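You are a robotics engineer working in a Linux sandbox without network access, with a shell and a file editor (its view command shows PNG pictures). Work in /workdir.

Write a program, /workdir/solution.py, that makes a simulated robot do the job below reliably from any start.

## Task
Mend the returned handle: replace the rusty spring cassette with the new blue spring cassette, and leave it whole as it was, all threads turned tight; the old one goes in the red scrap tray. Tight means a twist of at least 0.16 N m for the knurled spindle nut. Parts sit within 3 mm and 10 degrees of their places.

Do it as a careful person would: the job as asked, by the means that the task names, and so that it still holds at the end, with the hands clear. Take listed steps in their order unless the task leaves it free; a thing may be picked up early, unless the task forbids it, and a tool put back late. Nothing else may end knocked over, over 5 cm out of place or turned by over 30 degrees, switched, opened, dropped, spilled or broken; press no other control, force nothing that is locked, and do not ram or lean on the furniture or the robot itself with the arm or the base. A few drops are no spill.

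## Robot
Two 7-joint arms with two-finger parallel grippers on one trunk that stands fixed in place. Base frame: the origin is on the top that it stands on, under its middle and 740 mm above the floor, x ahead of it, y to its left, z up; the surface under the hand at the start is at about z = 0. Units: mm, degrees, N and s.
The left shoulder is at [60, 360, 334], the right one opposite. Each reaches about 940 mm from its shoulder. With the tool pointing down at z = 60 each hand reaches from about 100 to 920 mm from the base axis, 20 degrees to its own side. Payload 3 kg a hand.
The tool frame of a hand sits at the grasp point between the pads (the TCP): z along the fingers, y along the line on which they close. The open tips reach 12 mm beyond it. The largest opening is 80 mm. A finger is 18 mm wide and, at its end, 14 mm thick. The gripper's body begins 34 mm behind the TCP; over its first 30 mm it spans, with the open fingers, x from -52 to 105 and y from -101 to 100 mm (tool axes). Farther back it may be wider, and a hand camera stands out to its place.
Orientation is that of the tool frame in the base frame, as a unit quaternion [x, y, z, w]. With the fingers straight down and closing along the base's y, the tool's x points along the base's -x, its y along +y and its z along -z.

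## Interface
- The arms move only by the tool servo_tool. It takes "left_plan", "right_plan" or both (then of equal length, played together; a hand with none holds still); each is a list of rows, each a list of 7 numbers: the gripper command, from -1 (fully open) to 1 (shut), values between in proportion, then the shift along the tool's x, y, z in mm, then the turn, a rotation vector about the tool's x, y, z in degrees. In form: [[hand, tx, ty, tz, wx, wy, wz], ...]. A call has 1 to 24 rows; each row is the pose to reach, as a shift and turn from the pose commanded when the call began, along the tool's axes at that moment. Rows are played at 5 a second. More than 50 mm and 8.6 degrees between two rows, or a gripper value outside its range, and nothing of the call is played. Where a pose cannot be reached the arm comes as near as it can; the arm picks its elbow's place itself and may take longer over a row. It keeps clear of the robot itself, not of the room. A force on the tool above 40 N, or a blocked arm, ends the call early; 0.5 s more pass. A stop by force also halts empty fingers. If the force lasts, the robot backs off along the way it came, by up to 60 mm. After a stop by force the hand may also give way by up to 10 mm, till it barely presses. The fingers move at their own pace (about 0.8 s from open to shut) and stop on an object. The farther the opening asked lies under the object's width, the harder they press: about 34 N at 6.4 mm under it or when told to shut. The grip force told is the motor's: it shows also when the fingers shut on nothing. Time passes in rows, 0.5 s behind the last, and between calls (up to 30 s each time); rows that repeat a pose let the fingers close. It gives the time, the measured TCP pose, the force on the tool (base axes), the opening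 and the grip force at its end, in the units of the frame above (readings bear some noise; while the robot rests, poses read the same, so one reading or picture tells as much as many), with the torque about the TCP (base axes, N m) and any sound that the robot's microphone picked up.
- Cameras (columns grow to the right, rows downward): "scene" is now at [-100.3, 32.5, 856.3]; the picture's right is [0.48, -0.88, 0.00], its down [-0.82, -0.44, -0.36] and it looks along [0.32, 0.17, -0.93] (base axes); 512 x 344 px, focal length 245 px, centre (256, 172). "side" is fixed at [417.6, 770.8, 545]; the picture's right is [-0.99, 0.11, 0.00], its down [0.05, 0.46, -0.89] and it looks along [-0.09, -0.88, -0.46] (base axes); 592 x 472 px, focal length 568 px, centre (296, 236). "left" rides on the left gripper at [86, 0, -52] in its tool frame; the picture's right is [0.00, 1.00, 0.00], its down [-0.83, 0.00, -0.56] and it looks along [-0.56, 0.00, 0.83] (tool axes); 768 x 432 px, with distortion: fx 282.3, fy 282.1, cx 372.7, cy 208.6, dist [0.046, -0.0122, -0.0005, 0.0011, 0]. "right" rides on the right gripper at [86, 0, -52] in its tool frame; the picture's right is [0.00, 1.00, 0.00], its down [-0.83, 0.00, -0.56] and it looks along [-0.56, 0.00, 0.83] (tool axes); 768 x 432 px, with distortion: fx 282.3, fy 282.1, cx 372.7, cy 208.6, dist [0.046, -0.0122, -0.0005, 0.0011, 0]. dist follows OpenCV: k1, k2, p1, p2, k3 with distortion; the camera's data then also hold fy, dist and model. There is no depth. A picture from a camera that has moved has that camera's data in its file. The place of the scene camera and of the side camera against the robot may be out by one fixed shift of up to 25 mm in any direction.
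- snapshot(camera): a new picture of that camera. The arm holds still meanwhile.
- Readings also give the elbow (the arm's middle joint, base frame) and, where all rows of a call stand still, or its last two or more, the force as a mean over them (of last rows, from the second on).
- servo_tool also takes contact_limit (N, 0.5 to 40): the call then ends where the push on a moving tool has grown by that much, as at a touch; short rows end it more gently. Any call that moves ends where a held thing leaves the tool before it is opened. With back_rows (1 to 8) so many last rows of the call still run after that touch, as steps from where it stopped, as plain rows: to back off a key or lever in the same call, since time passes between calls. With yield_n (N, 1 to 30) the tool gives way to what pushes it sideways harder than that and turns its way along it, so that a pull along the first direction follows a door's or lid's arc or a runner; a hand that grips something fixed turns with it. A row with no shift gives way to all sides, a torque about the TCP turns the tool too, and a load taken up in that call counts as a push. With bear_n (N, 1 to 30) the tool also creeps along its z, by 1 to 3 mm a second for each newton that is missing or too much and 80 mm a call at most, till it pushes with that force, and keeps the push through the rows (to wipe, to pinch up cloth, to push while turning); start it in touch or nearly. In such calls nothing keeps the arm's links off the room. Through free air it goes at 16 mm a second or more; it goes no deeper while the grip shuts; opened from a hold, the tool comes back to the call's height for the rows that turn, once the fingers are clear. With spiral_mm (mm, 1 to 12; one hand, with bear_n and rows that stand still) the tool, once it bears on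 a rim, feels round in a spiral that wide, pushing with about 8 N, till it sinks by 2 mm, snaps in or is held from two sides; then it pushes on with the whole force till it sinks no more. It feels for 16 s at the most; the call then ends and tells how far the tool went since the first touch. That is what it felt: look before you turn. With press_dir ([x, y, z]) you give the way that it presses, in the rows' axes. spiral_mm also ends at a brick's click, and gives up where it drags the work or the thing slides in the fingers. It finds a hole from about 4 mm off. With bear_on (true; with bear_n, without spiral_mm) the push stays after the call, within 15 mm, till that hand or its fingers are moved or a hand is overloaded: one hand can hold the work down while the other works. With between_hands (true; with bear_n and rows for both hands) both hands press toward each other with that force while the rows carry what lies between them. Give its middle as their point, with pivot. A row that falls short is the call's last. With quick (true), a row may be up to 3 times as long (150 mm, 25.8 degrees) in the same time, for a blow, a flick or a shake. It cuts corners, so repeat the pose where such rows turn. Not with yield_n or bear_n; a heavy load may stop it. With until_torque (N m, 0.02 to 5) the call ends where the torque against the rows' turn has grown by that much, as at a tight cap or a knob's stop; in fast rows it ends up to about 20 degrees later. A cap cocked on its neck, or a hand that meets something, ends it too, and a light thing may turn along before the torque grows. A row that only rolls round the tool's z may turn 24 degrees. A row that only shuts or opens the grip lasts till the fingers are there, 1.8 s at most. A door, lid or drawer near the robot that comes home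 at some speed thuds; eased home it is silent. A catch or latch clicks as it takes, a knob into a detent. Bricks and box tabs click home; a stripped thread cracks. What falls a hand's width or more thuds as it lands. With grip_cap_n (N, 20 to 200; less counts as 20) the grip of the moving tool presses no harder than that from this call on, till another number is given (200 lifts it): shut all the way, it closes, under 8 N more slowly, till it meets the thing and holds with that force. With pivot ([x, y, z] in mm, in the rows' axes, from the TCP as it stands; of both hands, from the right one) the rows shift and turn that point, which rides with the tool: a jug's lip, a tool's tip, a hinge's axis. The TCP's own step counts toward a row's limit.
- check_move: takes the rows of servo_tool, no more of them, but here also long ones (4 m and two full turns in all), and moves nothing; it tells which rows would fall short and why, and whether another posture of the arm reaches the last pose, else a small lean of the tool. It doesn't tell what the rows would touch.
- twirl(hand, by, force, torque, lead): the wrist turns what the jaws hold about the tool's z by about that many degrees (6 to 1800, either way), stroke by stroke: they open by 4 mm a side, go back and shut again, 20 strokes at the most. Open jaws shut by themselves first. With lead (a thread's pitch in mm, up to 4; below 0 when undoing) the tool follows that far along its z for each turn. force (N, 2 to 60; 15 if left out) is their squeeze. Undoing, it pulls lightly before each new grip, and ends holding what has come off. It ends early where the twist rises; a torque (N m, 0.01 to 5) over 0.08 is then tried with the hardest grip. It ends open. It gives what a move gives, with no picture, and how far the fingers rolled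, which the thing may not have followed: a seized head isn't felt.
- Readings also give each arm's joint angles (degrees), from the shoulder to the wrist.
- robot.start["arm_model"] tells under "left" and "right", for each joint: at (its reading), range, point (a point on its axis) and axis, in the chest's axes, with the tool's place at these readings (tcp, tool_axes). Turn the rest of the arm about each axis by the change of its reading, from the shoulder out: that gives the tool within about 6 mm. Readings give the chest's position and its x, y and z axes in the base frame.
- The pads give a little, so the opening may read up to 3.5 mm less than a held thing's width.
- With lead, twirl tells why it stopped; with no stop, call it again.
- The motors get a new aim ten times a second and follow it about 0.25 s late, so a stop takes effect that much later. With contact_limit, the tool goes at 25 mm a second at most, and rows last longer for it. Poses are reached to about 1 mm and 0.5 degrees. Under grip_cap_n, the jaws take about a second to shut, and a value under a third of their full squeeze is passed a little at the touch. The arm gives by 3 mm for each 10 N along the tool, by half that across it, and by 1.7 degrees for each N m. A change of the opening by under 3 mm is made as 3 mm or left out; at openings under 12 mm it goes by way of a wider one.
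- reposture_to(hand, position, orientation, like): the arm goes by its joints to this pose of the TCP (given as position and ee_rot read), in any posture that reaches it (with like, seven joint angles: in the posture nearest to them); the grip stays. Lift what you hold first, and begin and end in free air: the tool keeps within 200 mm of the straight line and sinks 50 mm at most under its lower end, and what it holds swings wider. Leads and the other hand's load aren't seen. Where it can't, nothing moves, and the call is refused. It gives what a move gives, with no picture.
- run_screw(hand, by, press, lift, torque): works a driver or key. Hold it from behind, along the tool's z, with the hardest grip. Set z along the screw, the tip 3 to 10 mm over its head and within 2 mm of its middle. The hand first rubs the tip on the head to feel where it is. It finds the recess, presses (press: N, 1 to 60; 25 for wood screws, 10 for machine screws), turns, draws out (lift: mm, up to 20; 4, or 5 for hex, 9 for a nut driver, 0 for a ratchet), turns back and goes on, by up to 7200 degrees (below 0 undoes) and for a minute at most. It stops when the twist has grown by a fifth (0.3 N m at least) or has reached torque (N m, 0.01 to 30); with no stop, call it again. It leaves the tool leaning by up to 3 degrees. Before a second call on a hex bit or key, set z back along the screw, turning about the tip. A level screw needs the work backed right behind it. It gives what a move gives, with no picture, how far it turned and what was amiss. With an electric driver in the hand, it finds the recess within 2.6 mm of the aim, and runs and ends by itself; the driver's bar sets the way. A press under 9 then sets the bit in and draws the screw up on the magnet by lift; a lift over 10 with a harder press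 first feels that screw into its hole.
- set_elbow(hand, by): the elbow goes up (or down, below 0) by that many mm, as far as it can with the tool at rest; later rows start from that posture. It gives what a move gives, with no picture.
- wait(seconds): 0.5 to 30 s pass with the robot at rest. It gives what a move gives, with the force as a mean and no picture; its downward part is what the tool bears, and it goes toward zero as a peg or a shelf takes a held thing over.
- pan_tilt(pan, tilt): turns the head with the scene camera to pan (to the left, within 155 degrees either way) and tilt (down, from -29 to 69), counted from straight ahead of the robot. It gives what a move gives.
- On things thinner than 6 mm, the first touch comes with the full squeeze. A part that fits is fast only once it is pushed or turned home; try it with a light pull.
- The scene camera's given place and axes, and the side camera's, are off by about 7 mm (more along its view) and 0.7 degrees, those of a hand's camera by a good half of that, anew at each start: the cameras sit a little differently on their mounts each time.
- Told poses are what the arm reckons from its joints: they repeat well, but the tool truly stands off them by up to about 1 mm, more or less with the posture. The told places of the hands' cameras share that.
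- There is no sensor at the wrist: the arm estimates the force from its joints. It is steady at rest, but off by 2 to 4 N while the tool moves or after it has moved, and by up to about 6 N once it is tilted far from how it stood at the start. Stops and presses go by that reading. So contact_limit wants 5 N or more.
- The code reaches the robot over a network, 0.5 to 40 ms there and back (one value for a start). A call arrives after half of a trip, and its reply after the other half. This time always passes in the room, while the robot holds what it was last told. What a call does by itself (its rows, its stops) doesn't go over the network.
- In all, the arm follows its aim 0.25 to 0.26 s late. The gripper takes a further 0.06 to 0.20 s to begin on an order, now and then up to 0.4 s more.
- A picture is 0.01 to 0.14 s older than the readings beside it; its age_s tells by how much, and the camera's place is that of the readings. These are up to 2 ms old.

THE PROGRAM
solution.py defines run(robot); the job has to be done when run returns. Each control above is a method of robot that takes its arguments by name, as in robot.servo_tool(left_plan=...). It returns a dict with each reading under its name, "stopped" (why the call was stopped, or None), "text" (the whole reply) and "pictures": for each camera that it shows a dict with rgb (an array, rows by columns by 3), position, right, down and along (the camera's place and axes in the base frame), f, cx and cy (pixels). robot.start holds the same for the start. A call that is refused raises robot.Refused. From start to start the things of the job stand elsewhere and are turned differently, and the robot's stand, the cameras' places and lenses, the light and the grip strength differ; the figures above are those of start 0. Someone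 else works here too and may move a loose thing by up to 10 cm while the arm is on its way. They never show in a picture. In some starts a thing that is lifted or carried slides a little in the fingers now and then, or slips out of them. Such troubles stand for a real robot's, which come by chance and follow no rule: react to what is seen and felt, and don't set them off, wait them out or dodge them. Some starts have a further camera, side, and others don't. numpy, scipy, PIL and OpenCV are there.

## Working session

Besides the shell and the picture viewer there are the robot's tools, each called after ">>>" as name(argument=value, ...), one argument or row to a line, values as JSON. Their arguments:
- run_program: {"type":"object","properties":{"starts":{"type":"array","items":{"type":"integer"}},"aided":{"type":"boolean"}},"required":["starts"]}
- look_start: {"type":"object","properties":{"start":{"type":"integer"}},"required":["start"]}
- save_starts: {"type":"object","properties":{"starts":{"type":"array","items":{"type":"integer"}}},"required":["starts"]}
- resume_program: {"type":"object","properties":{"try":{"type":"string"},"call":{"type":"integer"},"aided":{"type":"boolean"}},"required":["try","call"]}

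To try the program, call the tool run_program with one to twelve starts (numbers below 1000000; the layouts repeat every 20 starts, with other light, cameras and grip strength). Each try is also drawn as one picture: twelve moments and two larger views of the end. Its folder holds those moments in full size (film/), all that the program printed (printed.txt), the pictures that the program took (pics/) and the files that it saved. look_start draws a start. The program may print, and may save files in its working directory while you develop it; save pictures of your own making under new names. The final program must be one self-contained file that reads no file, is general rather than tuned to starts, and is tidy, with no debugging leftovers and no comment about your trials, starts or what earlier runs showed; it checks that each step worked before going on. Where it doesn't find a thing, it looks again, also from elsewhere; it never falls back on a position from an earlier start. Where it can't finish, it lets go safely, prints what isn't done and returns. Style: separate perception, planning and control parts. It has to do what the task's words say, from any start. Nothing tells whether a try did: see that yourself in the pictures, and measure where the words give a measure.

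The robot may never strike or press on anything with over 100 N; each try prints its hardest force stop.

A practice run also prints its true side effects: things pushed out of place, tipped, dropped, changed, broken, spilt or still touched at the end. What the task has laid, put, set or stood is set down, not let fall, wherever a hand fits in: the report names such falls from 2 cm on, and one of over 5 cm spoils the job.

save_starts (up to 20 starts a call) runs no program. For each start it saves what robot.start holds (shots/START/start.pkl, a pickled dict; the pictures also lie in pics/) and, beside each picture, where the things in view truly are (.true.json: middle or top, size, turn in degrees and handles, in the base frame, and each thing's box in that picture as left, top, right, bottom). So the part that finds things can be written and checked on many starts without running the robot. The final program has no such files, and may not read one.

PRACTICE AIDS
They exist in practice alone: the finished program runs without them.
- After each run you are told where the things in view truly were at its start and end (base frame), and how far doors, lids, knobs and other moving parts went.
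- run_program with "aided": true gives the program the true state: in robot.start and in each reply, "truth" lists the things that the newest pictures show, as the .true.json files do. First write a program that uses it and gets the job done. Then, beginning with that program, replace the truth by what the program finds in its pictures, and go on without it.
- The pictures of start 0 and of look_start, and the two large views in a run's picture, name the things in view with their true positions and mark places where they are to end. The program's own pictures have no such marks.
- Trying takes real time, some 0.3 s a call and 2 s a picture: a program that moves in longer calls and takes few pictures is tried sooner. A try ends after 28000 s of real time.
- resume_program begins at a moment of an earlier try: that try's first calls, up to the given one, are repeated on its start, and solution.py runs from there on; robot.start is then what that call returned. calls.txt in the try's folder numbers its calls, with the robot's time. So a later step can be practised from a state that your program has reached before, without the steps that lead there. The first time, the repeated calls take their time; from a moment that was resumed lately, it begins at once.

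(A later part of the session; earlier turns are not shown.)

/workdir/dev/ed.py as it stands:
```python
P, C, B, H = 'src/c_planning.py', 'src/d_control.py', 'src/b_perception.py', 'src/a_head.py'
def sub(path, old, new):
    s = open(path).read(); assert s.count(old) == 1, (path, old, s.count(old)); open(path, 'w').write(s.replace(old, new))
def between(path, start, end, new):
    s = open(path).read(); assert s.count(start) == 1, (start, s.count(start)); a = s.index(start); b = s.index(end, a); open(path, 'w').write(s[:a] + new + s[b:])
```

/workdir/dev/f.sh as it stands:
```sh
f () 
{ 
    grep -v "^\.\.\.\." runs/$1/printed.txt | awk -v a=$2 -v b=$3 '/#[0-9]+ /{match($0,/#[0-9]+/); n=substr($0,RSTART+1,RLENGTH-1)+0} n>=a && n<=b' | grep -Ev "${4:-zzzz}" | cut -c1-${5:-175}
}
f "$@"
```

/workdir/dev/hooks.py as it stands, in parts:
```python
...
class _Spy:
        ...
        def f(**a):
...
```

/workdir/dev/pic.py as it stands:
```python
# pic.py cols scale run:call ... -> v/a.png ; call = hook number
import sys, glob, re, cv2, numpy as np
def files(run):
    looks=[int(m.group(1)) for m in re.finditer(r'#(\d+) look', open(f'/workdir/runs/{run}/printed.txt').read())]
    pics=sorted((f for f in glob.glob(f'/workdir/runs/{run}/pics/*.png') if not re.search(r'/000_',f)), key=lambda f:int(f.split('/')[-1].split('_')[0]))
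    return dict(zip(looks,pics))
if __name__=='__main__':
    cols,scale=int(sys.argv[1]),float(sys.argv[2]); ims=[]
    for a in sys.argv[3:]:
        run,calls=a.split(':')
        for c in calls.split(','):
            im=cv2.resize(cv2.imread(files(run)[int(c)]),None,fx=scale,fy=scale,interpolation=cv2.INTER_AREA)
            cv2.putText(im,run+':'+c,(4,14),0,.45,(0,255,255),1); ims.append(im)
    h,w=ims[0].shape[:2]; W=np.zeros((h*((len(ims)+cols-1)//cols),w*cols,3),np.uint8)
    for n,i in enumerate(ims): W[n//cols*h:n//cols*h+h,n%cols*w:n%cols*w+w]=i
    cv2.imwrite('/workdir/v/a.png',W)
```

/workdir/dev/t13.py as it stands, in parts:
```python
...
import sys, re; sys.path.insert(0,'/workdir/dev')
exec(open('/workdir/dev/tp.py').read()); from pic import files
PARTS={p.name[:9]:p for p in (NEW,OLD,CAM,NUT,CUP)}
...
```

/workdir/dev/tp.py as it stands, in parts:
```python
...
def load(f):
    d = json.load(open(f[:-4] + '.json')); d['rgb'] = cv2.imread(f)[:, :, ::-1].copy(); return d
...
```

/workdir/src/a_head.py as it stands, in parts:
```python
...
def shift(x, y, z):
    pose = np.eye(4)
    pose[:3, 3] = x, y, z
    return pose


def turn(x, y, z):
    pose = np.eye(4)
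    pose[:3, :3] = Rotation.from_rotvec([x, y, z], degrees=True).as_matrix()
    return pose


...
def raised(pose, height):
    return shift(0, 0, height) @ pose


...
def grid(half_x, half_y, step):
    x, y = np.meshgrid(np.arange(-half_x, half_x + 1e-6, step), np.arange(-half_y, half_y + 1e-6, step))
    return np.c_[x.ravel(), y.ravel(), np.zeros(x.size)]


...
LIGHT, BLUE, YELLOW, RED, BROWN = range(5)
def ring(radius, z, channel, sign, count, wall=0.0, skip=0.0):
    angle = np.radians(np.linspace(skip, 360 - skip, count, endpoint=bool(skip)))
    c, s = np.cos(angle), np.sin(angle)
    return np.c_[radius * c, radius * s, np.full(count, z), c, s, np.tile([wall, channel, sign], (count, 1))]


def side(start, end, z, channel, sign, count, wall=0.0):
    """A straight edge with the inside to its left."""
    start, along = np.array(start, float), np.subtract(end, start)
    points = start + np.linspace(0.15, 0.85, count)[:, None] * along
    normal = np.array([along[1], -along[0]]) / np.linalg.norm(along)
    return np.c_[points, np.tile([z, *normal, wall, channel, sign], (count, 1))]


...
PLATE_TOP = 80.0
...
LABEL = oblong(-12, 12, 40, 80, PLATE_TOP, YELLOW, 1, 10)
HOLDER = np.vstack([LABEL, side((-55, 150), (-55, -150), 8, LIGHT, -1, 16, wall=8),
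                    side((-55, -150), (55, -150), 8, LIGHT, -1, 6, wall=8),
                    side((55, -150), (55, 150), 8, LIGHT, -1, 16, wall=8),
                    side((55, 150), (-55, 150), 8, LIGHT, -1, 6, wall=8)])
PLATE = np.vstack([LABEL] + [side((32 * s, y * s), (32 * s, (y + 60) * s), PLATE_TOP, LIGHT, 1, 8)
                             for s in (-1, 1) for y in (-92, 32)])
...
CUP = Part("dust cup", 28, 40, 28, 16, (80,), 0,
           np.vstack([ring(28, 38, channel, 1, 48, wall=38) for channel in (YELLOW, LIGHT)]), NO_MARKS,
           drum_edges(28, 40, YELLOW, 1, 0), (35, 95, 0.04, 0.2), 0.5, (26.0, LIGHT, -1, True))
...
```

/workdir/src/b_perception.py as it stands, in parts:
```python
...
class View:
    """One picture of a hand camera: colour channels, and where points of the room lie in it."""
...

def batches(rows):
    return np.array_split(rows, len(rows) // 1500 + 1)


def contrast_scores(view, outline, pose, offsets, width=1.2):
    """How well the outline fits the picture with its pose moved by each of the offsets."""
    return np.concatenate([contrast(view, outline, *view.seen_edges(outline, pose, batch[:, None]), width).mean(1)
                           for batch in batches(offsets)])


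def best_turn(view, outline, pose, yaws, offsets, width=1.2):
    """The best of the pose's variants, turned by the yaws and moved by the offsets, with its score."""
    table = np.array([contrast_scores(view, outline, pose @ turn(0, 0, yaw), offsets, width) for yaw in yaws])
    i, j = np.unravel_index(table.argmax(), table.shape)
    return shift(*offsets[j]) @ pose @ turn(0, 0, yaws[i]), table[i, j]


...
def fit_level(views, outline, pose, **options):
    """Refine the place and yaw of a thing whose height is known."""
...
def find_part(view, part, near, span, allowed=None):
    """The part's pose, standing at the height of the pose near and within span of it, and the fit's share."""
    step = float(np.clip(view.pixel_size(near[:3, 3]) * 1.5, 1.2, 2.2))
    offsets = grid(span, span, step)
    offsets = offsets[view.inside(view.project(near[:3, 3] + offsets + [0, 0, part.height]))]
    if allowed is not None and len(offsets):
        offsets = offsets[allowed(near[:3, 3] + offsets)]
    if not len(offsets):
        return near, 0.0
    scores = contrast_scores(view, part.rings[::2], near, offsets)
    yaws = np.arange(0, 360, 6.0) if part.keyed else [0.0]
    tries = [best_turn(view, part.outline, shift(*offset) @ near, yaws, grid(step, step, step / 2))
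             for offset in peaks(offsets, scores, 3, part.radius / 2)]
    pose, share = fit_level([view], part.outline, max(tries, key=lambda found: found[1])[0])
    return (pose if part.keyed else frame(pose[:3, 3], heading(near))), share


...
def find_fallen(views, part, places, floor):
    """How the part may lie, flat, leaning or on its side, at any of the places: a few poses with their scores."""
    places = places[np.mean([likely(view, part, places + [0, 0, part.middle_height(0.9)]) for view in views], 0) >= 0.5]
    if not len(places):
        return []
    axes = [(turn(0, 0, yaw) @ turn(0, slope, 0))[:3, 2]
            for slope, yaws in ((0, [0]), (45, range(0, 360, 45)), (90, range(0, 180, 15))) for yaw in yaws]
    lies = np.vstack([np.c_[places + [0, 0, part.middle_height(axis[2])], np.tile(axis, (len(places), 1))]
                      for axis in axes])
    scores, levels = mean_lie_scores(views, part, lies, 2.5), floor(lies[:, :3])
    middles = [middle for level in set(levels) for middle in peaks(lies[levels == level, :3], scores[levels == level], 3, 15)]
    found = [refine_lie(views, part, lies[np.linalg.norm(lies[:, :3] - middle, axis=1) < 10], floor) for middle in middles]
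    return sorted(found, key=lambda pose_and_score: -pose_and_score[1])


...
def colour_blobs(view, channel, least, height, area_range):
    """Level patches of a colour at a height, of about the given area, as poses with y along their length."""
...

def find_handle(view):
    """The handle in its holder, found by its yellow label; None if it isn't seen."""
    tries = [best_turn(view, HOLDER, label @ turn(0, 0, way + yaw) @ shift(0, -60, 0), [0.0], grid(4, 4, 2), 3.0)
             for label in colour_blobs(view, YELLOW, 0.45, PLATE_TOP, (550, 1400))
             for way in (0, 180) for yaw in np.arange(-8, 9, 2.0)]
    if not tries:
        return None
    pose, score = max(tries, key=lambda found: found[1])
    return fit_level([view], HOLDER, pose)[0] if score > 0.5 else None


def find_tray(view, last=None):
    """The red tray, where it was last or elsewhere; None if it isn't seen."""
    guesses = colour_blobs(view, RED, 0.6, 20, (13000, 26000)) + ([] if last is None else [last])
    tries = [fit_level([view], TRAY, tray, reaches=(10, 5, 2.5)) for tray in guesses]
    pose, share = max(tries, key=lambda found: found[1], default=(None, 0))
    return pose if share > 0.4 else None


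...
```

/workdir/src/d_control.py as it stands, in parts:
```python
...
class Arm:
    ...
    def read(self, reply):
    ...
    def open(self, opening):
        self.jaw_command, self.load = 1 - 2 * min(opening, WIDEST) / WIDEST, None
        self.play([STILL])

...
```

```bash
cd /workdir; dev/f.sh 034_start36 0 75 zzz 200 | tail -75
```

```text
   #17 look right 
   #18 24s r repos  (310.7 167.8 181.7 y165.1 t0.3) q[62,17,2,119,-1,44,-100] f[-2,0,0] op80.1/0  dq 2
   #19 look right 
   #20 26s r repos  (293.3 189.1 181.5 y-90.0 t0.3) q[29,25,40,116,-21,47,-189] f[-1,0,0] op80.1/0  dq 1
   #21 look right 
  calibrate 5 [1.05 3.68 6.31 0.19 0.59 0.43] (291.5 201.9 0.0 y-176.3 t0.0) -> (300.0 200.2 0.0 y-179.9 t0.0) share 0.72
  find blue spri 520 (346.8 -205.3 0.0 y113.3 t0.0) share 0.73 TRUE [348.0, -197.0, 7.0] y110.0 t0
Done: find the handle, the tray and the new cassette
  leg dust cup ('right', '(300.0 200.2 108.0 y120.1 t0.0)', 'aside 0', 'direct', 'cost 1.8') 0.3s
   #22 32s r repos  (300.2 200.3 183.2 y120.0 t0.1) q[64,21,4,113,-2,46,-52] f[-1,-1,-1] op80.1/0  dq 4
   #23 look right 
  spindle dust cup (300.0 200.2 80.0 y-179.9 t0.0) dz 0.0 share 0.04 TRUE [300.0, 80.0, 100.0] y-90.0 t0
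The dust cup: it is not seen where it should be. Trying again.
   #24 33s r servo1  (299.9 200.2 183.2 y120.1 t0.2) f[0,-1,-1] op80.1/0  
   #25 35s r repos  (259.1 211.0 279.1 y164.8 t33.9) q[84,15,-4,110,-37,64,-66] f[-1,0,0] op80.1/0  dq 3
   #26 look right 
   #27 36s r repos  (337.1 190.2 280.5 y165.0 t9.9) q[69,14,-4,109,-11,56,-94] f[-1,0,-1] op80.1/0  dq 1
   #28 look right 
  spindle dust cup (300.0 200.2 80.0 y-179.9 t0.0) dz 0.0 share 0.06 TRUE [300.0, 80.0, 100.0] y-90.0 t0
  spindle dust cup (300.0 200.2 80.0 y-179.9 t0.0) dz 0.0 share 0.08 TRUE [300.0, 80.0, 100.0] y-90.0 t0
  fallen dust cup 2 0.36 (302 81 108) t90 b59 | 0.36 (302 81 108) t90 b58 | 0.29 (418 260 33) t70 b2 TRUE [300.0, 80.0, 100.0] y-90.0 t0
   #29 42s r repos  (261.3 92.2 216.6 y164.9 t34.0) q[78,3,-3,136,-46,51,-58] f[-2,0,0] op80.1/0  dq 6
   #30 look right 
   #31 44s r repos  (316.4 73.4 224.3 y150.1 t4.9) q[68,1,-8,134,-7,45,-85] f[-1,1,0] op80.1/0  dq 6
   #32 look right 
   #33 47s r repos  (290.9 69.2 223.4 y45.0 t4.8) q[66,1,-5,134,2,50,15] f[0,0,-2] op80.1/0  dq 6
   #34 look right 
  INSPECT dust cup 3 0.31 (299 80 100) t0 b0 | 0.31 (299 80 100) t0 b0 TRUE [300.0, 80.0, 100.0] y-90.0 t0
   #35 52s r repos  (333.2 183.3 210.6 y8.1 t15.5) q[60,21,0,109,18,57,42] f[0,-1,0] op80.1/0  dq 2
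   #36 53s r repos  (376.1 278.5 189.4 y-29.5 t34.0) q[48,40,10,84,31,62,70] f[-2,1,0] op80.1/0  dq 1
   #37 look right 
  fallen dust cup 1 0.27 (321 184 108) t90 b-14 | 0.24 (299 185 108) t90 b174 | 0.20 (424 283 28) t90 b97 TRUE [300.0, 80.0, 100.0] y-90.0 t0
   #38 57s r repos  (381.2 88.6 189.4 y-15.0 t34.0) q[37,21,9,113,29,67,45] f[-1,2,0] op80.1/0  dq 2
   #39 look right 
  fallen dust cup 1 0.55 (300 81 100) t0 b0 | 0.55 (300 81 100) t0 b0 | 0.44 (304 81 105) t11 b162 TRUE [300.0, 80.0, 100.0] y-90.0 t0
   #40 61s r repos  (171.8 159.0 188.7 y-15.0 t33.9) q[58,12,11,127,41,52,55] f[-1,0,0] op80.1/0  dq 2
   #41 look right 
  fallen dust cup 1 0.19 (259 193 28) t0 b0 | 0.16 (253 166 36) t90 b16 | 0.14 (248 174 36) t90 b96 TRUE [300.0, 80.0, 100.0] y-90.0 t0
   #42 65s r repos  (172.1 -0.3 188.6 y0.1 t33.8) q[52,-5,9,148,35,60,37] f[-2,0,-1] op80.1/0  dq 3
   #43 look right 
  fallen dust cup 1 0.19 (273 -26 28) t90 b90 | 0.19 (276 -11 28) t90 b163 | 0.16 (262 -33 20) t0 b0 TRUE [300.0, 80.0, 100.0] y-90.0 t0
   #44 69s r repos  (280.6 251.9 189.1 y124.6 t4.6) q[54,26,17,106,-5,46,-52] f[0,-2,1] op80.1/0  dq 3
   #45 72s r repos  (319.1 463.3 188.8 y-119.8 t33.7) q[59,58,22,64,-43,32,-143] f[-3,-1,0] op80.1/0  dq 2
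   #46 look right 
  fallen dust cup 1 0.30 (204 726 34) t40 b-78 | 0.28 (231 724 34) t57 b-123 | 0.20 (512 306 28) t90 b97 TRUE [300.0, 80.0, 100.0] y-90.0 t0
   #47 76s r repos  (328.6 247.6 197.8 y-165.2 t27.4) q[61,25,10,108,-44,44,-92] f[-2,0,1] op80.1/0  dq 3
   #48 78s r repos  (310.3 -70.7 189.3 y135.0 t33.7) q[65,-8,-4,152,-42,54,-44] f[-2,-1,-1] op80.1/0  dq 3
   #49 look right 
  fallen dust cup 1 0.26 (550 -94 28) t90 b107 | 0.23 (535 -17 28) t90 b94 | 0.21 (433 9 28) t90 b36 TRUE [300.0, 80.0, 100.0] y-90.0 t0
   #50 80s r repos  (246.9 -131.2 182.0 y80.5 t27.0) q[57,-14,0,157,-13,62,-15] f[0,2,-1] op80.1/0  dq 1
   #51 82s r repos  (167.1 -148.9 189.1 y29.8 t34.0) q[50,-21,3,163,15,71,14] f[0,2,0] op80.1/0  dq 1
   #52 look right 
  fallen dust cup 1 0.10 (268 -29 20) t0 b0 | 0.09 (271 -37 28) t90 b77 | 0.09 (252 -12 28) t90 b7 TRUE [300.0, 80.0, 100.0] y-90.0 t0
   #53 84s r repos  (375.3 -202.0 250.9 y9.5 t26.4) q[44,-17,-25,147,11,69,9] f[-1,2,1] op80.1/0  dq 3
   #54 86s r repos  (506.0 -455.5 297.6 y-19.1 t19.7) q[41,-12,-56,131,6,67,4] f[0,0,1] op80.1/0  dq 3
   #55 88s r repos  (412.5 -786.8 355.3 y-50.2 t10.2) q[40,-10,-90,115,0,65,0] f[-2,0,-1] op80.1/0  dq 0
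   #56 90s l repos  (509.6 369.2 275.8 y-19.6 t10.8) q[47,-10,-46,133,-10,65,-12] f[1,-1,-1] op80.1/0  dq 2
   #57 93s l repos  (300.2 136.6 191.9 y-89.9 t30.0) q[56,-10,-4,152,-20,65,-25] f[0,0,0] op80.1/0  dq 2
   #58 look left 
   #59 95s l repos  (353.2 -73.9 195.1 y-139.5 t24.9) q[70,10,-8,129,-31,50,-56] f[-1,0,0] op80.1/0  dq 1
   #60 96s l repos  (299.2 -289.6 188.7 y165.3 t33.9) q[87,30,-15,106,-40,34,-88] f[0,-1,-1] op80.1/0  dq 1
   #61 look left 
  fallen dust cup 1 0.30 (135 -511 34) t42 b45 | 0.20 (502 -102 28) t90 b36 | 0.14 (198 -496 28) t90 b163 TRUE [300.0, 80.0, 100.0] y-90.0 t0
   #62 99s l repos  (298.3 -290.1 330.4 y165.3 t33.9) q[85,18,-11,101,-35,48,-99] f[0,-2,0] op80.1/0  dq 2
   #63 101s l repos  (259.2 -148.7 379.5 y-174.1 t16.2) q[81,-6,-8,121,-18,59,-93] f[1,-1,-1] op80.1/0  dq 2
   #64 102s l repos  (181.0 -10.9 387.7 y-160.1 t0.2) q[71,-30,1,140,0,70,-88] f[0,-1,0] op80.1/0  dq 1
   #65 104s l repos  (241.1 -276.3 408.1 y155.8 t19.8) q[67,10,10,100,-18,57,-120] f[0,0,1] op80.1/0  dq 2
   #66 106s l repos  (319.1 -463.5 330.1 y119.9 t33.8) q[59,49,26,59,-36,44,-150] f[-1,-1,-1] op80.1/0  dq 0
   #67 107s l repos  (318.5 -463.9 190.1 y120.0 t34.0) q[60,58,20,64,-42,31,-143] f[1,0,0] op80.1/0  dq 1
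   #68 look left 
  fallen dust cup 1 0.33 (265 -675 28) t90 b-5 | 0.31 (547 -414 28) t90 b122 | 0.27 (541 -408 28) t90 b134 TRUE [300.0, 80.0, 100.0] y-90.0 t0
Stopped: the dust cup is not to be seen. Not done: take off the dust cup; take off the nut; take off the stop cam; put the rusty cassette in the scrap tray; fit the blue cassette; fit the stop cam; fi
   #69 108s l servo1  (318.8 -463.9 189.3 y120.0 t33.9) f[0,0,0] op80.1/0  
   #70 110s l repos  (694.3 -116.7 318.8 y-149.9 t37.9) q[52,35,-14,81,-29,43,-95] f[-1,-2,-1] op80.1/0  dq 2
   #71 111s l repos  (712.9 -75.5 333.7 y-141.0 t38.8) q[51,33,-17,83,-30,43,-90] f[-1,0,-1] op80.1/0 stops so far: 1, the hardest at 72 N | stopped the force on the tool passed its limit at 72 N (the
```

```bash
cd /workdir; dev/f.sh 034_start36 0 16 zzz 200; python3 dev/pic.py 2 0.9 034_start36:9,11
```

```text
   #1 1s l repos  (446.3 412.9 388.5 y0.0 t0.1) q[-7,-30,0,140,0,70,-8] f[0,-1,0] op80.1/0  dq 1
   #2 3s l repos  (474.3 520.8 389.6 y15.1 t11.6) q[8,-23,-30,132,0,68,-5] f[-1,0,0] op80.1/0  dq 1
   #3 4s l repos  (467.1 652.6 362.4 y32.0 t14.5) q[23,-16,-59,123,1,66,-3] f[0,-1,0] op80.1/0  dq 1
   #4 6s l repos  (413.1 787.0 355.2 y50.0 t9.9) q[41,-10,-91,115,0,65,0] f[0,-1,-1] op80.1/0  dq 1
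   #5 8s r repos  (379.9 -135.7 388.1 y-0.3 t0.3) q[35,-30,0,140,0,70,36] f[0,-1,-1] op80.1/0  dq 0
   #6 9s r repos  (331.6 -59.4 339.4 y0.1 t33.8) q[35,-9,3,126,20,90,33] f[0,0,-1] op80.1/0  dq 1
   #7 look right 
  find_handle (291.5 201.9 0.0 y-176.3 t0.0)
  find_tray (282.6 364.5 0.0 y-0.1 t0.0)
   #8 10s r repos  (384.9 66.0 370.0 y0.0 t22.0) q[39,7,9,103,13,87,45] f[1,-1,-1] op80.1/0  dq 7
   #9 12s r repos  (393.7 202.5 391.0 y-0.1 t10.1) q[53,22,5,80,7,84,56] f[0,0,-1] op80.1/0  dq 3
   #10 look right 
  find_leaflet None
   #11 14s r repos  (327.0 181.4 192.4 y15.0 t30.0) q[53,31,6,94,18,78,36] f[1,0,1] op80.1/0  dq 1
   #12 look right 
   #13 16s r repos  (297.5 185.0 164.8 y-16.3 t15.2) q[77,27,-15,106,18,62,68] f[0,1,0] op80.1/0  dq 2
   #14 17s r repos  (280.9 184.2 181.3 y-44.9 t0.2) q[106,23,-40,118,20,46,99] f[-1,0,0] op80.1/0  dq 1
   #15 look right 
   #16 20s r repos  (284.7 156.2 181.9 y60.0 t0.1) q[66,14,0,124,0,42,7] f[-1,-1,0] op80.1/0  dq 1Traceback (most recent call last):
  File "/workdir/dev/pic.py", line 12, in <module>
    im=cv2.resize(cv2.imread(files(run)[int(c)]),None,fx=scale,fy=scale,interpolation=cv2.INTER_AREA)
                             ~~~~~~~~~~^^^^^^^^
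KeyError: 9
```

```bash
cd /workdir; python3 dev/pic.py 2 0.9 034_start36:7,10,12,17
```

```text
(no output)
```

View /workdir/v/a.png

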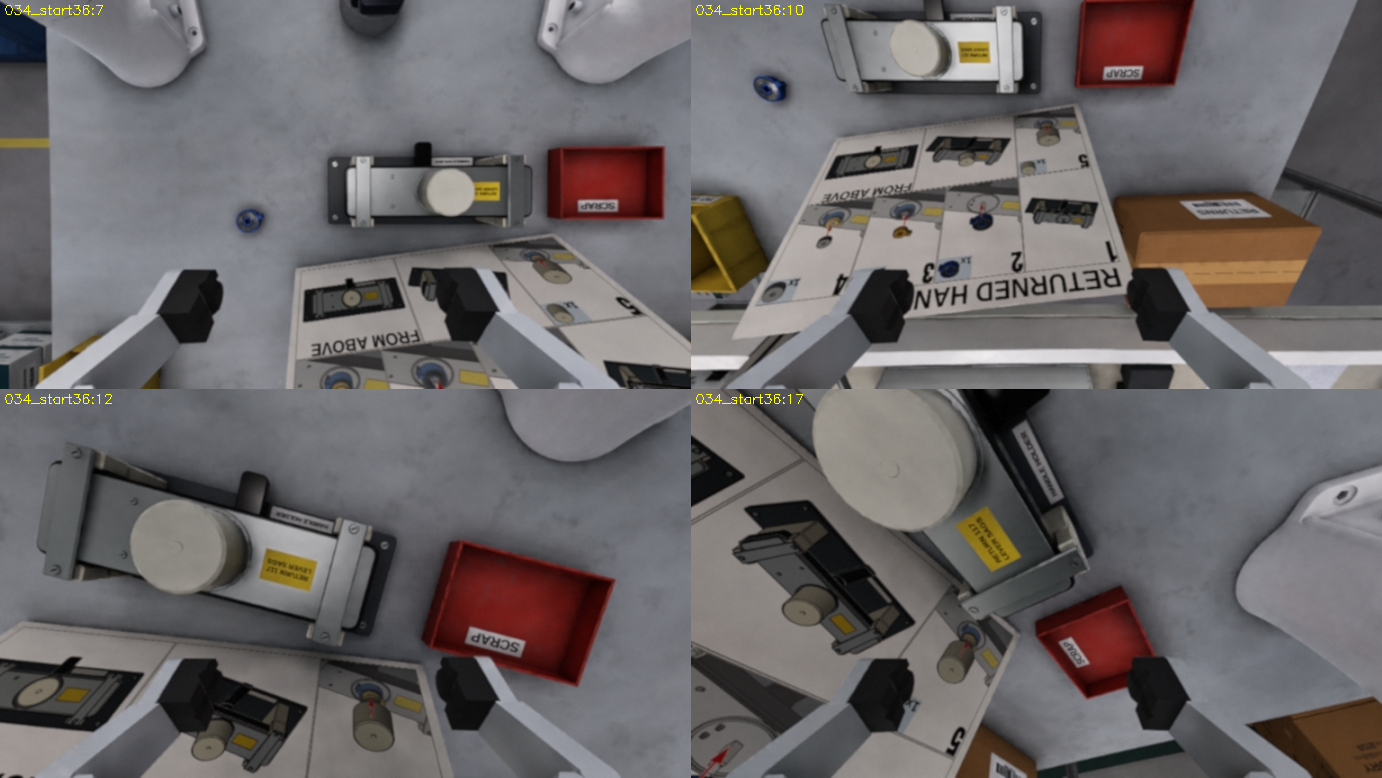

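```bash
cd /workdir; cat > dev/t29.py <<'EOF'
import sys,re; sys.path.insert(0,'/workdir/dev')
exec(open('/workdir/dev/tp.py').read()); from pic import files
JIG=[(200,-70),(300,-20),(250,-20),(300,-70),(300,-20),(250,80),(300,-20),(300,-20),(250,-70),(300,-20),(200,-20),(300,-20),(300,-20),(300,-120),(250,30),(250,30),(300,80),(250,-20),(250,-170),(300,30)]
LEVER=np.vstack([side((-58,12),(-76,12),30,LIGHT,-1,4,0),side((-78,10),(-78,-10),30,LIGHT,-1,4,0),side((-76,-12),(-58,-12),30,LIGHT,-1,4,0)])
groups=[LABEL,HOLDER[40:56],HOLDER[56:62],HOLDER[62:78],HOLDER[78:],ring(28,120,YELLOW,1,24),ring(28,120,LIGHT,1,24)]
for run in sorted(r.split('/')[-1] for a in sys.argv[1:] for r in glob.glob('/workdir/runs/'+a+'*')):
    F=files(run); f=F[min(F)]; v=View(load(f),np.zeros(6)); j=np.array(JIG[int(run.split('start')[1])%20])
    out=[]
    for label in colour_blobs(v,YELLOW,0.45,PLATE_TOP,(550,1400)):
        for way in (0,180):
            p,s=max([best_turn(v,HOLDER,label@turn(0,0,way+yaw)@shift(0,-60,0),[0.0],grid(4,4,2),3.0) for yaw in np.arange(-8,9,2.0)],key=lambda f:f[1])
            g=[contrast_scores(v,o,p,np.zeros((1,3)),3.0)[0] for o in groups]
            if s>0.35: out.append((np.linalg.norm(p[:2,3]-j)>20,'%s %.2f %s'%('T' if np.linalg.norm(p[:2,3]-j)<20 else 'F',s,str((np.array(g)*100).astype(int).tolist()).replace(' ',''))))
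    print(run[:3],run[9:],' | '.join(o for _,o in sorted(out)))
EOF
python3 dev/t29.py 024 034 026
```

```text
Traceback (most recent call last):
  File "/workdir/dev/t29.py", line 7, in <module>
    F=files(run); f=F[min(F)]; v=View(load(f),np.zeros(6)); j=np.array(JIG[int(run.split('start')[1])%20])
                      ~~~^^^
ValueError: min() iterable argument is empty
```

```bash
cd /workdir; sed -i "s|F=files(run); f=F\[min(F)\];|f=sorted(f for f in glob.glob(f'runs/{run}/pics/0*.png') if '/000_' not in f)[0];|" dev/t29.py; python3 dev/t29.py 024 034 026
```

```text
Traceback (most recent call last):
  File "/workdir/dev/t29.py", line 7, in <module>
    f=sorted(f for f in glob.glob(f'runs/{run}/pics/0*.png') if '/000_' not in f)[0]; v=View(load(f),np.zeros(6)); j=np.array(JIG[int(run.split('start')[1])%20])
      ~~~~~~~~~~~~~~~~~~~~~~~~~~~~~~~~~~~~~~~~~~~~~~~~~~~~~~~~~~~~~~~~~~~~~~~~~~~^^^
IndexError: list index out of range
```

```bash
cd /workdir; ls runs/024_start0 runs/024_start0/pics | head -20; sed -i "s|    f=sorted|    if len(glob.glob(f'runs/{run}/pics/*.png'))<6: continue\n    f=sorted|" dev/t29.py; python3 dev/t29.py 034 026 031 033
```

```text
runs/024_start0:
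calls.txt
film.png
printed.txt
solution.py
026 1 T 0.81 [99,64,90,75,8,33,75] | F 0.68 [99,48,8,44,30,-17,-3]
026 11 T 0.77 [99,46,84,69,12,38,64] | F 0.64 [99,41,12,33,24,-16,-9]
026 13 T 0.72 [99,45,24,45,74,35,38] | F 0.59 [99,31,18,17,5,0,-5]
026 16 T 0.65 [81,55,78,55,-3,19,83] | F 0.62 [94,42,-18,50,9,14,-20]
026 19 T 0.74 [97,50,88,63,-4,30,94] | F 0.65 [97,40,13,45,12,-5,-4]
026 2 T 0.77 [99,48,57,79,9,51,39] | F 0.36 [50,26,58,5,25,-3,8] | F 0.68 [99,62,4,33,21,-12,0]
026 3 T 0.74 [99,33,65,47,93,63,36] | F 0.62 [99,34,15,31,6,-1,13]
026 4 T 0.72 [99,25,85,67,13,53,61] | F 0.63 [99,46,11,19,21,-15,-8]
026 7 T 0.68 [99,50,16,36,33,17,74] | F 0.62 [99,36,-12,26,46,-13,-5]
026 8 T 0.77 [97,50,81,54,70,51,39] | F 0.64 [99,43,16,30,13,-2,11]
031 1 T 0.78 [87,49,72,82,81,28,56] | F 0.67 [99,42,-15,52,36,-19,-12]
031 10 T 0.67 [99,-10,90,66,27,50,67] | F 0.58 [99,49,1,-1,20,-14,-18]
031 13 T 0.73 [99,58,3,40,85,31,37] | F 0.62 [99,36,18,31,0,-1,-3]
031 14 T 0.72 [97,26,58,83,5,26,94] | F 0.64 [99,52,8,28,4,-2,-3]
031 16 T 0.65 [93,50,0,56,-3,19,57] | F 0.62 [93,43,-6,47,8,16,-15]
031 2 T 0.79 [92,63,76,72,50,17,71] | F 0.68 [99,62,5,38,14,-13,0]
031 4 T 0.74 [99,38,84,58,19,45,65] | F 0.64 [99,42,16,27,23,-13,-7]
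031 6 T 0.75 [97,38,89,59,52,7,57] | F 0.60 [99,48,-6,17,8,-14,-5]
031 8 T 0.77 [97,50,81,54,70,51,39] | F 0.64 [99,43,16,30,13,-2,11]
031 9 T 0.84 [99,60,87,79,47,36,70] | F 0.68 [99,50,-6,44,41,-14,5]
033 0 T 0.72 [99,-11,84,82,65,27,37] | F 0.59 [99,46,0,12,8,-13,9]
033 10 T 0.67 [99,-10,90,69,16,49,69] | F 0.59 [99,57,-11,-1,21,-6,-6]
033 14 T 0.73 [98,26,66,83,5,27,94] | F 0.63 [99,64,0,16,4,-5,-7]
033 17 T 0.78 [99,60,89,60,10,46,58] | F 0.69 [99,51,15,40,31,-16,-11]
033 3 T 0.77 [99,37,66,60,89,60,35] | F 0.63 [99,41,14,32,7,-1,9]
033 7 T 0.68 [99,53,47,30,18,30,69] | F 0.62 [98,40,15,24,22,-10,4]
034 21 T 0.78 [99,53,88,67,9,57,65] | F 0.65 [95,37,18,48,25,-15,-6]
034 22 T 0.77 [99,58,70,71,-8,56,45] | F 0.39 [43,65,1,31,-7,0,-10] | F 0.67 [99,53,16,33,25,-14,-10]
034 23 T 0.68 [99,54,-69,42,97,55,33] | F 0.64 [99,32,19,45,8,1,6]
034 24 T 0.79 [99,48,85,70,38,26,61] | F 0.66 [99,49,12,40,7,-17,-7]
034 27 T 0.75 [99,47,89,56,15,55,55] | F 0.66 [99,47,-10,39,35,-16,-10]
034 28 T 0.76 [99,11,73,77,91,45,39] | F 0.63 [99,49,15,24,9,-5,11]
034 31 T 0.70 [99,20,53,69,13,49,69] | F 0.65 [94,42,15,42,30,-17,-14]
034 33 T 0.76 [99,52,27,47,95,48,40] | F 0.60 [99,35,17,22,0,0,-7]
034 36 T 0.57 [96,12,-8,48,0,21,44] | F 0.57 [96,41,6,13,6,13,-9]
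034 39 T 0.72 [99,45,84,57,-16,27,86] | F 0.66 [99,44,19,41,15,-4,-2]ls: cannot access 'runs/024_start0/pics': No such file or directory
```

```bash
cd /workdir; python3 - <<'EOF'
s=open('dev/t29.py').read()
s=s.replace("g=[contrast_scores(v,o,p,np.zeros((1,3)),3.0)[0] for o in groups]","g=[best_turn(v,CUP.rings,raised(p,80),[0.],grid(8,8,2),w)[1] for w in (2,3)]+[best_turn(v,np.vstack(groups[-2:]),p,[0.],grid(8,8,2),3)[1]]")
open('dev/t29.py','w').write(s)
EOF
python3 dev/t29.py 034 026 031 033 | awk '{printf "%s  ||  ", $0; if (NR%2==0) print ""}'
```

```text
026 1 T 0.81 [50,57,62] | F 0.68 [0,0,4]  ||  026 11 T 0.77 [49,54,55] | F 0.64 [4,3,6]  ||  
026 13 T 0.72 [33,39,44] | F 0.59 [4,3,4]  ||  026 16 T 0.65 [36,44,65] | F 0.62 [6,7,10]  ||  
026 19 T 0.74 [40,50,64] | F 0.65 [0,0,7]  ||  026 2 T 0.77 [37,43,53] | F 0.36 [12,15,3] | F 0.68 [1,0,7]  ||  
026 3 T 0.74 [49,55,56] | F 0.62 [6,8,7]  ||  026 4 T 0.72 [57,62,64] | F 0.63 [4,4,6]  ||  
026 7 T 0.68 [56,59,64] | F 0.62 [3,5,8]  ||  026 8 T 0.77 [53,61,60] | F 0.64 [8,10,6]  ||  
031 1 T 0.78 [51,57,60] | F 0.67 [1,1,4]  ||  031 10 T 0.67 [46,52,59] | F 0.58 [0,0,5]  ||  
031 13 T 0.73 [32,38,41] | F 0.62 [3,3,3]  ||  031 14 T 0.72 [36,47,61] | F 0.64 [0,0,5]  ||  
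031 16 T 0.65 [38,46,65] | F 0.62 [7,9,9]  ||  031 2 T 0.79 [42,47,55] | F 0.68 [0,0,4]  ||  
031 4 T 0.74 [54,61,63] | F 0.64 [4,3,6]  ||  031 6 T 0.75 [38,41,43] | F 0.60 [1,2,4]  ||  
031 8 T 0.77 [53,61,60] | F 0.64 [8,10,6]  ||  031 9 T 0.84 [59,65,66] | F 0.68 [0,1,6]  ||  
033 0 T 0.72 [33,40,49] | F 0.59 [6,6,7]  ||  033 10 T 0.67 [44,51,60] | F 0.59 [0,1,3]  ||  
033 14 T 0.73 [37,47,61] | F 0.63 [1,1,9]  ||  033 17 T 0.78 [46,53,57] | F 0.69 [3,3,7]  ||  
033 3 T 0.77 [47,54,54] | F 0.63 [6,7,6]  ||  033 7 T 0.68 [57,59,63] | F 0.62 [4,6,8]  ||  
034 21 T 0.78 [59,63,66] | F 0.65 [3,3,4]  ||  034 22 T 0.77 [41,48,56] | F 0.39 [0,0,6] | F 0.67 [3,4,6]  ||  
034 23 T 0.68 [44,49,49] | F 0.64 [7,8,6]  ||  034 24 T 0.79 [48,54,54] | F 0.66 [3,5,8]  ||  
034 27 T 0.75 [59,65,67] | F 0.66 [3,3,6]  ||  034 28 T 0.76 [43,50,48] | F 0.63 [8,10,6]  ||  
034 31 T 0.70 [55,58,62] | F 0.65 [4,5,6]  ||  034 33 T 0.76 [41,48,47] | F 0.60 [2,2,3]  ||  
034 36 T 0.57 [42,51,66] | F 0.57 [5,7,8]  ||  034 39 T 0.72 [43,53,67] | F 0.66 [0,-1,8]  ||  
```

```bash
cd /workdir; python3 - <<'EOF'
exec(open('dev/ed.py').read())
between(B, 'def find_handle(view):', 'def find_tray', '''def find_handle(view):
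    """The handle in its holder, found by its yellow label and the cup next to that; None if it isn't seen."""
    tries = []
    for label, way in itertools.product(colour_blobs(view, YELLOW, 0.45, PLATE_TOP, (550, 1400)), (0, 180)):
        pose, score = max((best_turn(view, HOLDER, label @ turn(0, 0, way + yaw) @ shift(0, -60, 0), [0.0],
                                     grid(4, 4, 2), 3.0) for yaw in range(-8, 9, 2)), key=by_score)
        if best_turn(view, CUP_TOP, pose, [0.0], grid(8, 8, 2), 3.0)[1] > 0.25:
            tries.append((pose, score))
    pose, score = max(tries, key=by_score, default=(None, 0))
    return fit_level([view], HOLDER, pose)[0] if score > 0.5 else None


''')
sub(B, '''def batches(rows):''', '''def by_score(found):
    return found[1]


def batches(rows):''')
for p in (B, C):
    s = open(p).read().replace('key=lambda found: found[1])', 'key=by_score)').replace('key=lambda found: found[1], default', 'key=by_score, default'); open(p, 'w').write(s)
sub(B, 'key=lambda pose_and_score: -pose_and_score[1])', 'key=by_score, reverse=True)')
sub(H, '''PLATE = np.vstack([LABEL]''', '''CUP_TOP = np.vstack([ring(28, 120, channel, 1, 24) for channel in (YELLOW, LIGHT)])
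PLATE = np.vstack([LABEL]''')
EOF
dev/f.sh 034_start27 86 142 "look" 170
```

```text
   #86 321s l repos  (348.0 255.0 200.3 y0.1 t30.0) q[15,-12,0,151,8,70,11] f[2,2,0] op57.4/0  dq 1
   #87 322s l repos  (426.5 7.8 211.2 y-62.2 t15.1) q[41,10,2,122,4,62,-21] f[2,1,1] op57.4/0  dq 2
   #88 324s l repos  (297.5 -283.1 199.0 y-122.6 t0.3) q[69,32,1,93,0,55,-53] f[1,0,1] op57.4/0  dq 1
   #89 325s l repos  (297.2 -282.6 90.4 y-122.4 t0.3) q[70,42,0,94,0,44,-53] f[2,2,2] op57.4/0  dq 1
  find blue spri 12 (294.0 -272.9 0.0 y-121.8 t0.0) share 0.90 TRUE [293.0, -276.0, 7.0] y-120.0 t0
   #91 326s l servo1  (293.6 -272.6 89.6 y-121.8 t0.3) f[2,1,1] op57.4/0  
  find blue spri 12 (293.9 -273.2 0.0 y-119.4 t0.0) share 0.91 TRUE [293.0, -276.0, 7.0] y-120.0 t0
   #93 327s l servo1  (293.6 -272.6 89.6 y-121.8 t0.3) f[2,1,1] op57.4/0  
   #94 328s l servo2  (293.9 -273.2 55.9 y-119.5 t0.3) f[2,2,0] op57.4/0  
   #95 330s l servo9 contac=10 (293.3 -272.9 14.7 y-119.5 t0.2) f[2,0,2] op57.4/0  
   #96 332s l servo3 grip_c=40 (293.4 -272.9 14.7 y-119.5 t0.2) f[2,0,2] op0.0/27  
The blue spring cassette: the jaws did not close on it. Trying again.
   #97 333s l servo1  (293.5 -272.8 15.6 y-119.5 t0.2) f[3,0,1] op57.4/0  
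   #98 334s l servo4  (293.8 -273.0 90.4 y-119.5 t0.2) f[1,1,2] op57.4/0  
   #99 336s l repos  (291.7 -264.4 148.1 y-161.8 t20.6) q[77,30,-6,109,-27,34,-70] f[0,0,2] op57.4/0  dq 4
   #100 337s l repos  (256.8 -251.3 198.8 y149.5 t34.0) q[87,20,-14,120,-51,24,-92] f[1,-1,2] op57.4/0  dq 3
   #102 339s l repos  (327.0 -291.9 199.5 y150.0 t10.0) q[69,31,0,96,-9,45,-136] f[1,1,1] op57.4/0  dq 2
  spindle blue spri (299.7 -19.6 80.0 y69.2 t0.0) dz 0.0 share 0.15 TRUE [358.0, -279.0, 7.0] y-122.0 t0
  spindle blue spri (299.7 -19.6 80.0 y55.2 t0.0) dz 0.0 share 0.16 TRUE [358.0, -279.0, 7.0] y-122.0 t0
  fallen blue spri 2 0.47 (350 -279 19) t84 b-170 | 0.37 (362 -277 20) t85 b-178 | 0.25 (363 -287 7) t0 b0 TRUE [358.0, -279.0, 7.0] y-122.0 t0
   #104 342s l repos  (303.1 -278.1 188.6 y150.3 t34.0) q[88,27,-19,113,-42,20,-100] f[3,-1,3] op57.4/0  dq 1
  fallen blue spri 1 0.95 (359 -277 11) t10 b149 | 0.48 (347 -278 19) t90 b-6 | 0.29 (352 -287 19) t90 b-27 TRUE [358.0, -279.0, 7.0] y-122.0 t0
   #106 344s l repos  (322.3 -256.0 119.2 y150.3 t34.0) q[91,35,-27,115,-44,10,-96] f[1,0,3] op57.4/0  dq 0
   #108 346s l repos  (374.9 -281.1 126.7 y165.1 t5.0) q[64,41,0,90,-5,46,-127] f[1,1,0] op57.4/0  dq 2
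   #110 349s l repos  (359.4 -260.5 126.0 y-89.9 t4.9) q[65,41,0,89,-2,55,-24] f[2,2,-1] op57.4/0  dq 1
  INSPECT blue spri 3 0.81 (359 -276 7) t0 b0 | 0.41 (358 -269 20) t72 b109 TRUE [358.0, -279.0, 7.0] y-122.0 t0
  find blue spri 3 (358.6 -275.6 0.0 y-121.6 t0.0) share 0.94 TRUE [358.0, -279.0, 7.0] y-122.0 t0
  leg blue spri ('left', '(358.6 -275.6 15.5 y-121.6 t0.0)', 'aside 0', 'direct', 'cost 0.0') 0.1s
   #112 353s r repos  (413.2 -785.8 354.9 y-49.9 t9.9) q[41,-10,-90,115,0,65,0] f[1,1,-1] op79.9/0  dq 1
   #113 354s l repos  (358.5 -275.7 90.4 y-121.8 t0.0) q[63,44,2,89,-2,46,-56] f[1,1,1] op57.4/0  dq 2
  find blue spri 12 (358.8 -276.2 0.0 y-121.8 t0.0) share 0.90 TRUE [358.0, -279.0, 7.0] y-122.0 t0
   #115 355s l servo1  (358.4 -275.6 90.4 y-121.7 t0.0) f[1,1,1] op57.4/0  
   #116 356s l servo2  (358.9 -276.0 55.4 y-121.7 t0.0) f[1,1,0] op57.4/0  
   #117 358s l servo9 contac=10 (358.9 -275.8 15.0 y-121.7 t0.1) f[2,2,2] op57.4/0  
   #118 360s l servo3 grip_c=40 (358.9 -275.8 15.1 y-121.7 t0.0) f[2,2,2] op36.6/35  
   #119 361s l servo2  (358.6 -276.1 60.3 y-121.7 t0.1) f[1,2,0] op36.6/35  
   #120 362s l repos  (358.2 -275.6 150.2 y-121.7 t0.1) q[62,39,4,90,-3,52,-55] f[2,3,0] op36.6/35  dq 1
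   #121 363s l repos  (341.7 -159.1 152.0 y-106.4 t0.1) q[60,21,2,118,-1,40,-44] f[0,0,0] op36.6/35  dq 0
   #122 365s l repos  (300.0 -18.4 139.5 y-89.9 t0.1) q[58,4,0,147,0,29,-32] f[2,1,0] op36.6/36  dq 0
   #123 370s l servo24 contac=7 (300.2 -18.8 95.2 y-90.0 t0.1) f[1,2,4] op36.6/35 row24 TOUCH 
   #124 371s l servo3 bear_n=8 (299.8 -19.1 95.2 y-89.9 t0.1) f[1,4,10] op36.6/35  
   #125 373s l servo1  (299.8 -19.0 95.2 y-90.0 t0.1) f[2,2,3] op57.7/0  
   #126 374s l servo4  (299.3 -18.8 168.6 y-90.0 t0.1) f[2,0,2] op57.7/0  
  spindle blue spri (299.7 -19.6 80.0 y-89.8 t0.0) dz 0.0 share 0.84 TRUE [300.0, -22.0, 87.0] y-91.0 t0
Done: fit the blue cassette
  leg stop cam ('left', '(299.0 -77.0 93.8 y-89.9 t0.0)', 'aside 0', 'direct', 'cost 0.0') 0.1s
   #128 376s l servo3  (298.7 -77.5 166.9 y-90.0 t0.1) f[0,0,1] op57.7/0  
  find stop cam 12 (299.2 -77.0 80.0 y89.9 t0.0) share 0.84 TRUE [300.0, -74.0, 85.0] y-90.0 t0
   #130 377s l servo1  (298.8 -77.1 166.9 y-90.0 t0.1) f[0,0,1] op46.6/0  
   #131 378s l servo2  (298.6 -77.0 131.9 y-90.0 t0.1) f[2,1,1] op46.6/0  
   #132 380s l servo8 contac=10 (299.0 -77.3 92.3 y-90.0 t0.1) f[0,1,2] op46.6/0  
   #133 382s l servo3 grip_c=40 (299.0 -77.3 92.4 y-90.0 t0.1) f[0,1,2] op25.5/35  
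   #134 384s l servo8  (298.5 -77.1 137.2 y-90.0 t0.1) f[1,2,0] op25.5/35  
The stop cam: with this grip the arm does not reach its place. Trying again.
   #135 384s l servo1  (298.5 -77.1 137.0 y-90.0 t0.1) f[1,2,0] op25.5/35  
   #136 385s l servo1  (300.0 -77.1 138.9 y-90.0 t0.1) f[1,1,0] op25.5/35  
   #137 387s l repos  (299.8 -76.6 149.3 y-90.0 t0.1) q[57,9,4,138,-1,33,-28] f[1,0,1] op0.0/26 stopped the held thing left the tool dq 0
The stop cam: it has slipped out of the fingers. Trying again.
   #138 388s l servo1  (299.8 -76.6 149.2 y-90.0 t0.1) f[1,0,1] op46.6/0  
   #139 389s l servo4  (300.0 -77.0 224.0 y-90.0 t0.1) f[1,1,0] op46.6/0  
   #140 391s l repos  (270.0 -106.5 278.7 y-135.3 t34.1) q[78,7,-2,118,-30,76,-47] f[1,0,1] op46.6/0  dq 4
   #142 392s l repos  (327.0 -49.3 279.6 y-135.0 t10.1) q[68,-5,-8,132,-13,56,-68] f[2,-2,1] op46.6/0  dq 5
```

```bash
cd /workdir; for s in 21 22 23 24 31 33 39; do grep -A3 "bear_n" runs/034_start$s/printed.txt | grep -v "^--" | grep "#" | grep -v look | awk '{for(i=1;i<=NF;i++) if($i ~ /^\(/){printf "%s:%s ", ($5 ~ /bear/ ? "\n" $5 : $4), $(i+2); break}} {for(i=1;i<=NF;i++) if($i ~ /^f\[/) printf "%s ", $i}'; done
```

```text
bear_n=8:95.9 f[0,2,7] servo1:96.0 f[0,0,1] servo4:167.9 f[1,0,-2] servo1:171.4 f[0,0,-1] 
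bear_n=8:107.1 f[0,0,6] servo1:107.0 f[0,2,0] servo3:179.2 f[0,2,0] servo1:181.8 f[0,2,0] 
bear_n=30:107.4 f[-7,11,29] servo1:107.4 f[0,0,-1] servo4:170.7 f[0,0,0] servo1:182.5 f[0,1,0] 
bear_n=8:95.5 f[1,0,-2] 
bear_n=8:95.4 f[-2,4,7] servo1:95.4 f[0,1,-2] servo3:167.4 f[-2,0,-1] servo1:170.2 f[0,1,-4] 
bear_n=8:106.3 f[-2,4,6] servo1:106.3 f[-1,2,-2] servo4:177.3 f[1,0,-3] servo1:182.3 f[-1,-1,-3] 
bear_n=30:107.3 f[-6,11,29] servo1:107.3 f[-1,1,-3] servo4:169.4 f[0,0,-1] servo1:182.8 f[-1,0,-1] 
bear_n=8:95.4 f[-2,2,6] servo1:95.3 f[-1,1,1] servo4:168.0 f[-1,0,0] servo1:170.8 f[-2,2,0] 
bear_n=8:106.8 f[-2,1,7] servo1:106.7 f[0,1,0] servo4:179.0 f[-2,2,0] servo1:181.7 f[-1,2,0] 
bear_n=30:107.9 f[-6,9,30] servo1:107.8 f[0,0,0] servo4:171.2 f[-2,0,0] servo1:183.4 f[0,0,-1] 
bear_n=8:95.2 f[-2,4,7] servo1:95.2 f[0,2,-1] servo4:167.4 f[-1,0,-2] servo1:170.1 f[-1,1,-2] 
bear_n=8:106.0 f[-1,2,6] servo1:105.9 f[0,1,1] servo4:178.6 f[0,1,-2] servo1:180.7 f[0,0,-2] 
bear_n=30:108.2 f[-6,11,29] servo1:108.1 f[0,2,0] servo4:171.3 f[-1,1,-2] servo1:183.7 f[0,2,-2] 
bear_n=8:95.9 f[2,-2,6] servo1:95.8 f[0,-1,0] servo3:167.7 f[0,0,-1] servo1:170.9 f[0,0,-1] 
bear_n=8:107.2 f[-1,1,8] servo1:107.0 f[0,0,0] servo3:179.6 f[-1,-1,0] servo1:181.9 f[-1,-1,-1] 
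bear_n=30:107.6 f[-7,9,30] servo1:107.6 f[-1,-1,1] servo3:171.7 f[-1,0,0] servo1:182.6 f[0,0,0] 
bear_n=8:95.7 f[-1,1,5] servo1:95.6 f[-1,0,0] servo4:167.4 f[0,0,0] servo1:170.5 f[0,0,0] 
bear_n=8:106.1 f[-2,3,8] servo1:106.0 f[0,0,0] servo4:177.2 f[0,0,1] servo1:181.3 f[0,1,0] 
bear_n=30:107.6 f[-8,10,30] servo1:107.5 f[0,0,1] servo3:171.2 f[1,0,-2] servo1:182.2 f[0,1,1] 
bear_n=8:98.7 f[-1,-2,0] 
bear_n=8:98.6 f[-1,-3,7] servo1:98.6 f[-2,-2,0] servo4:171.0 f[-2,0,1] servo1:173.1 f[1,-1,0] 
bear_n=8:106.5 f[-3,-4,11] servo1:106.3 f[-2,-2,1] servo3:179.1 f[-2,0,-1] servo1:181.7 f[-2,-1,-2] 
bear_n=30:108.5 f[-8,-10,30] servo1:108.5 f[-1,-1,1] servo4:172.6 f[-3,0,-2] servo1:183.3 f[-1,0,0] 
```

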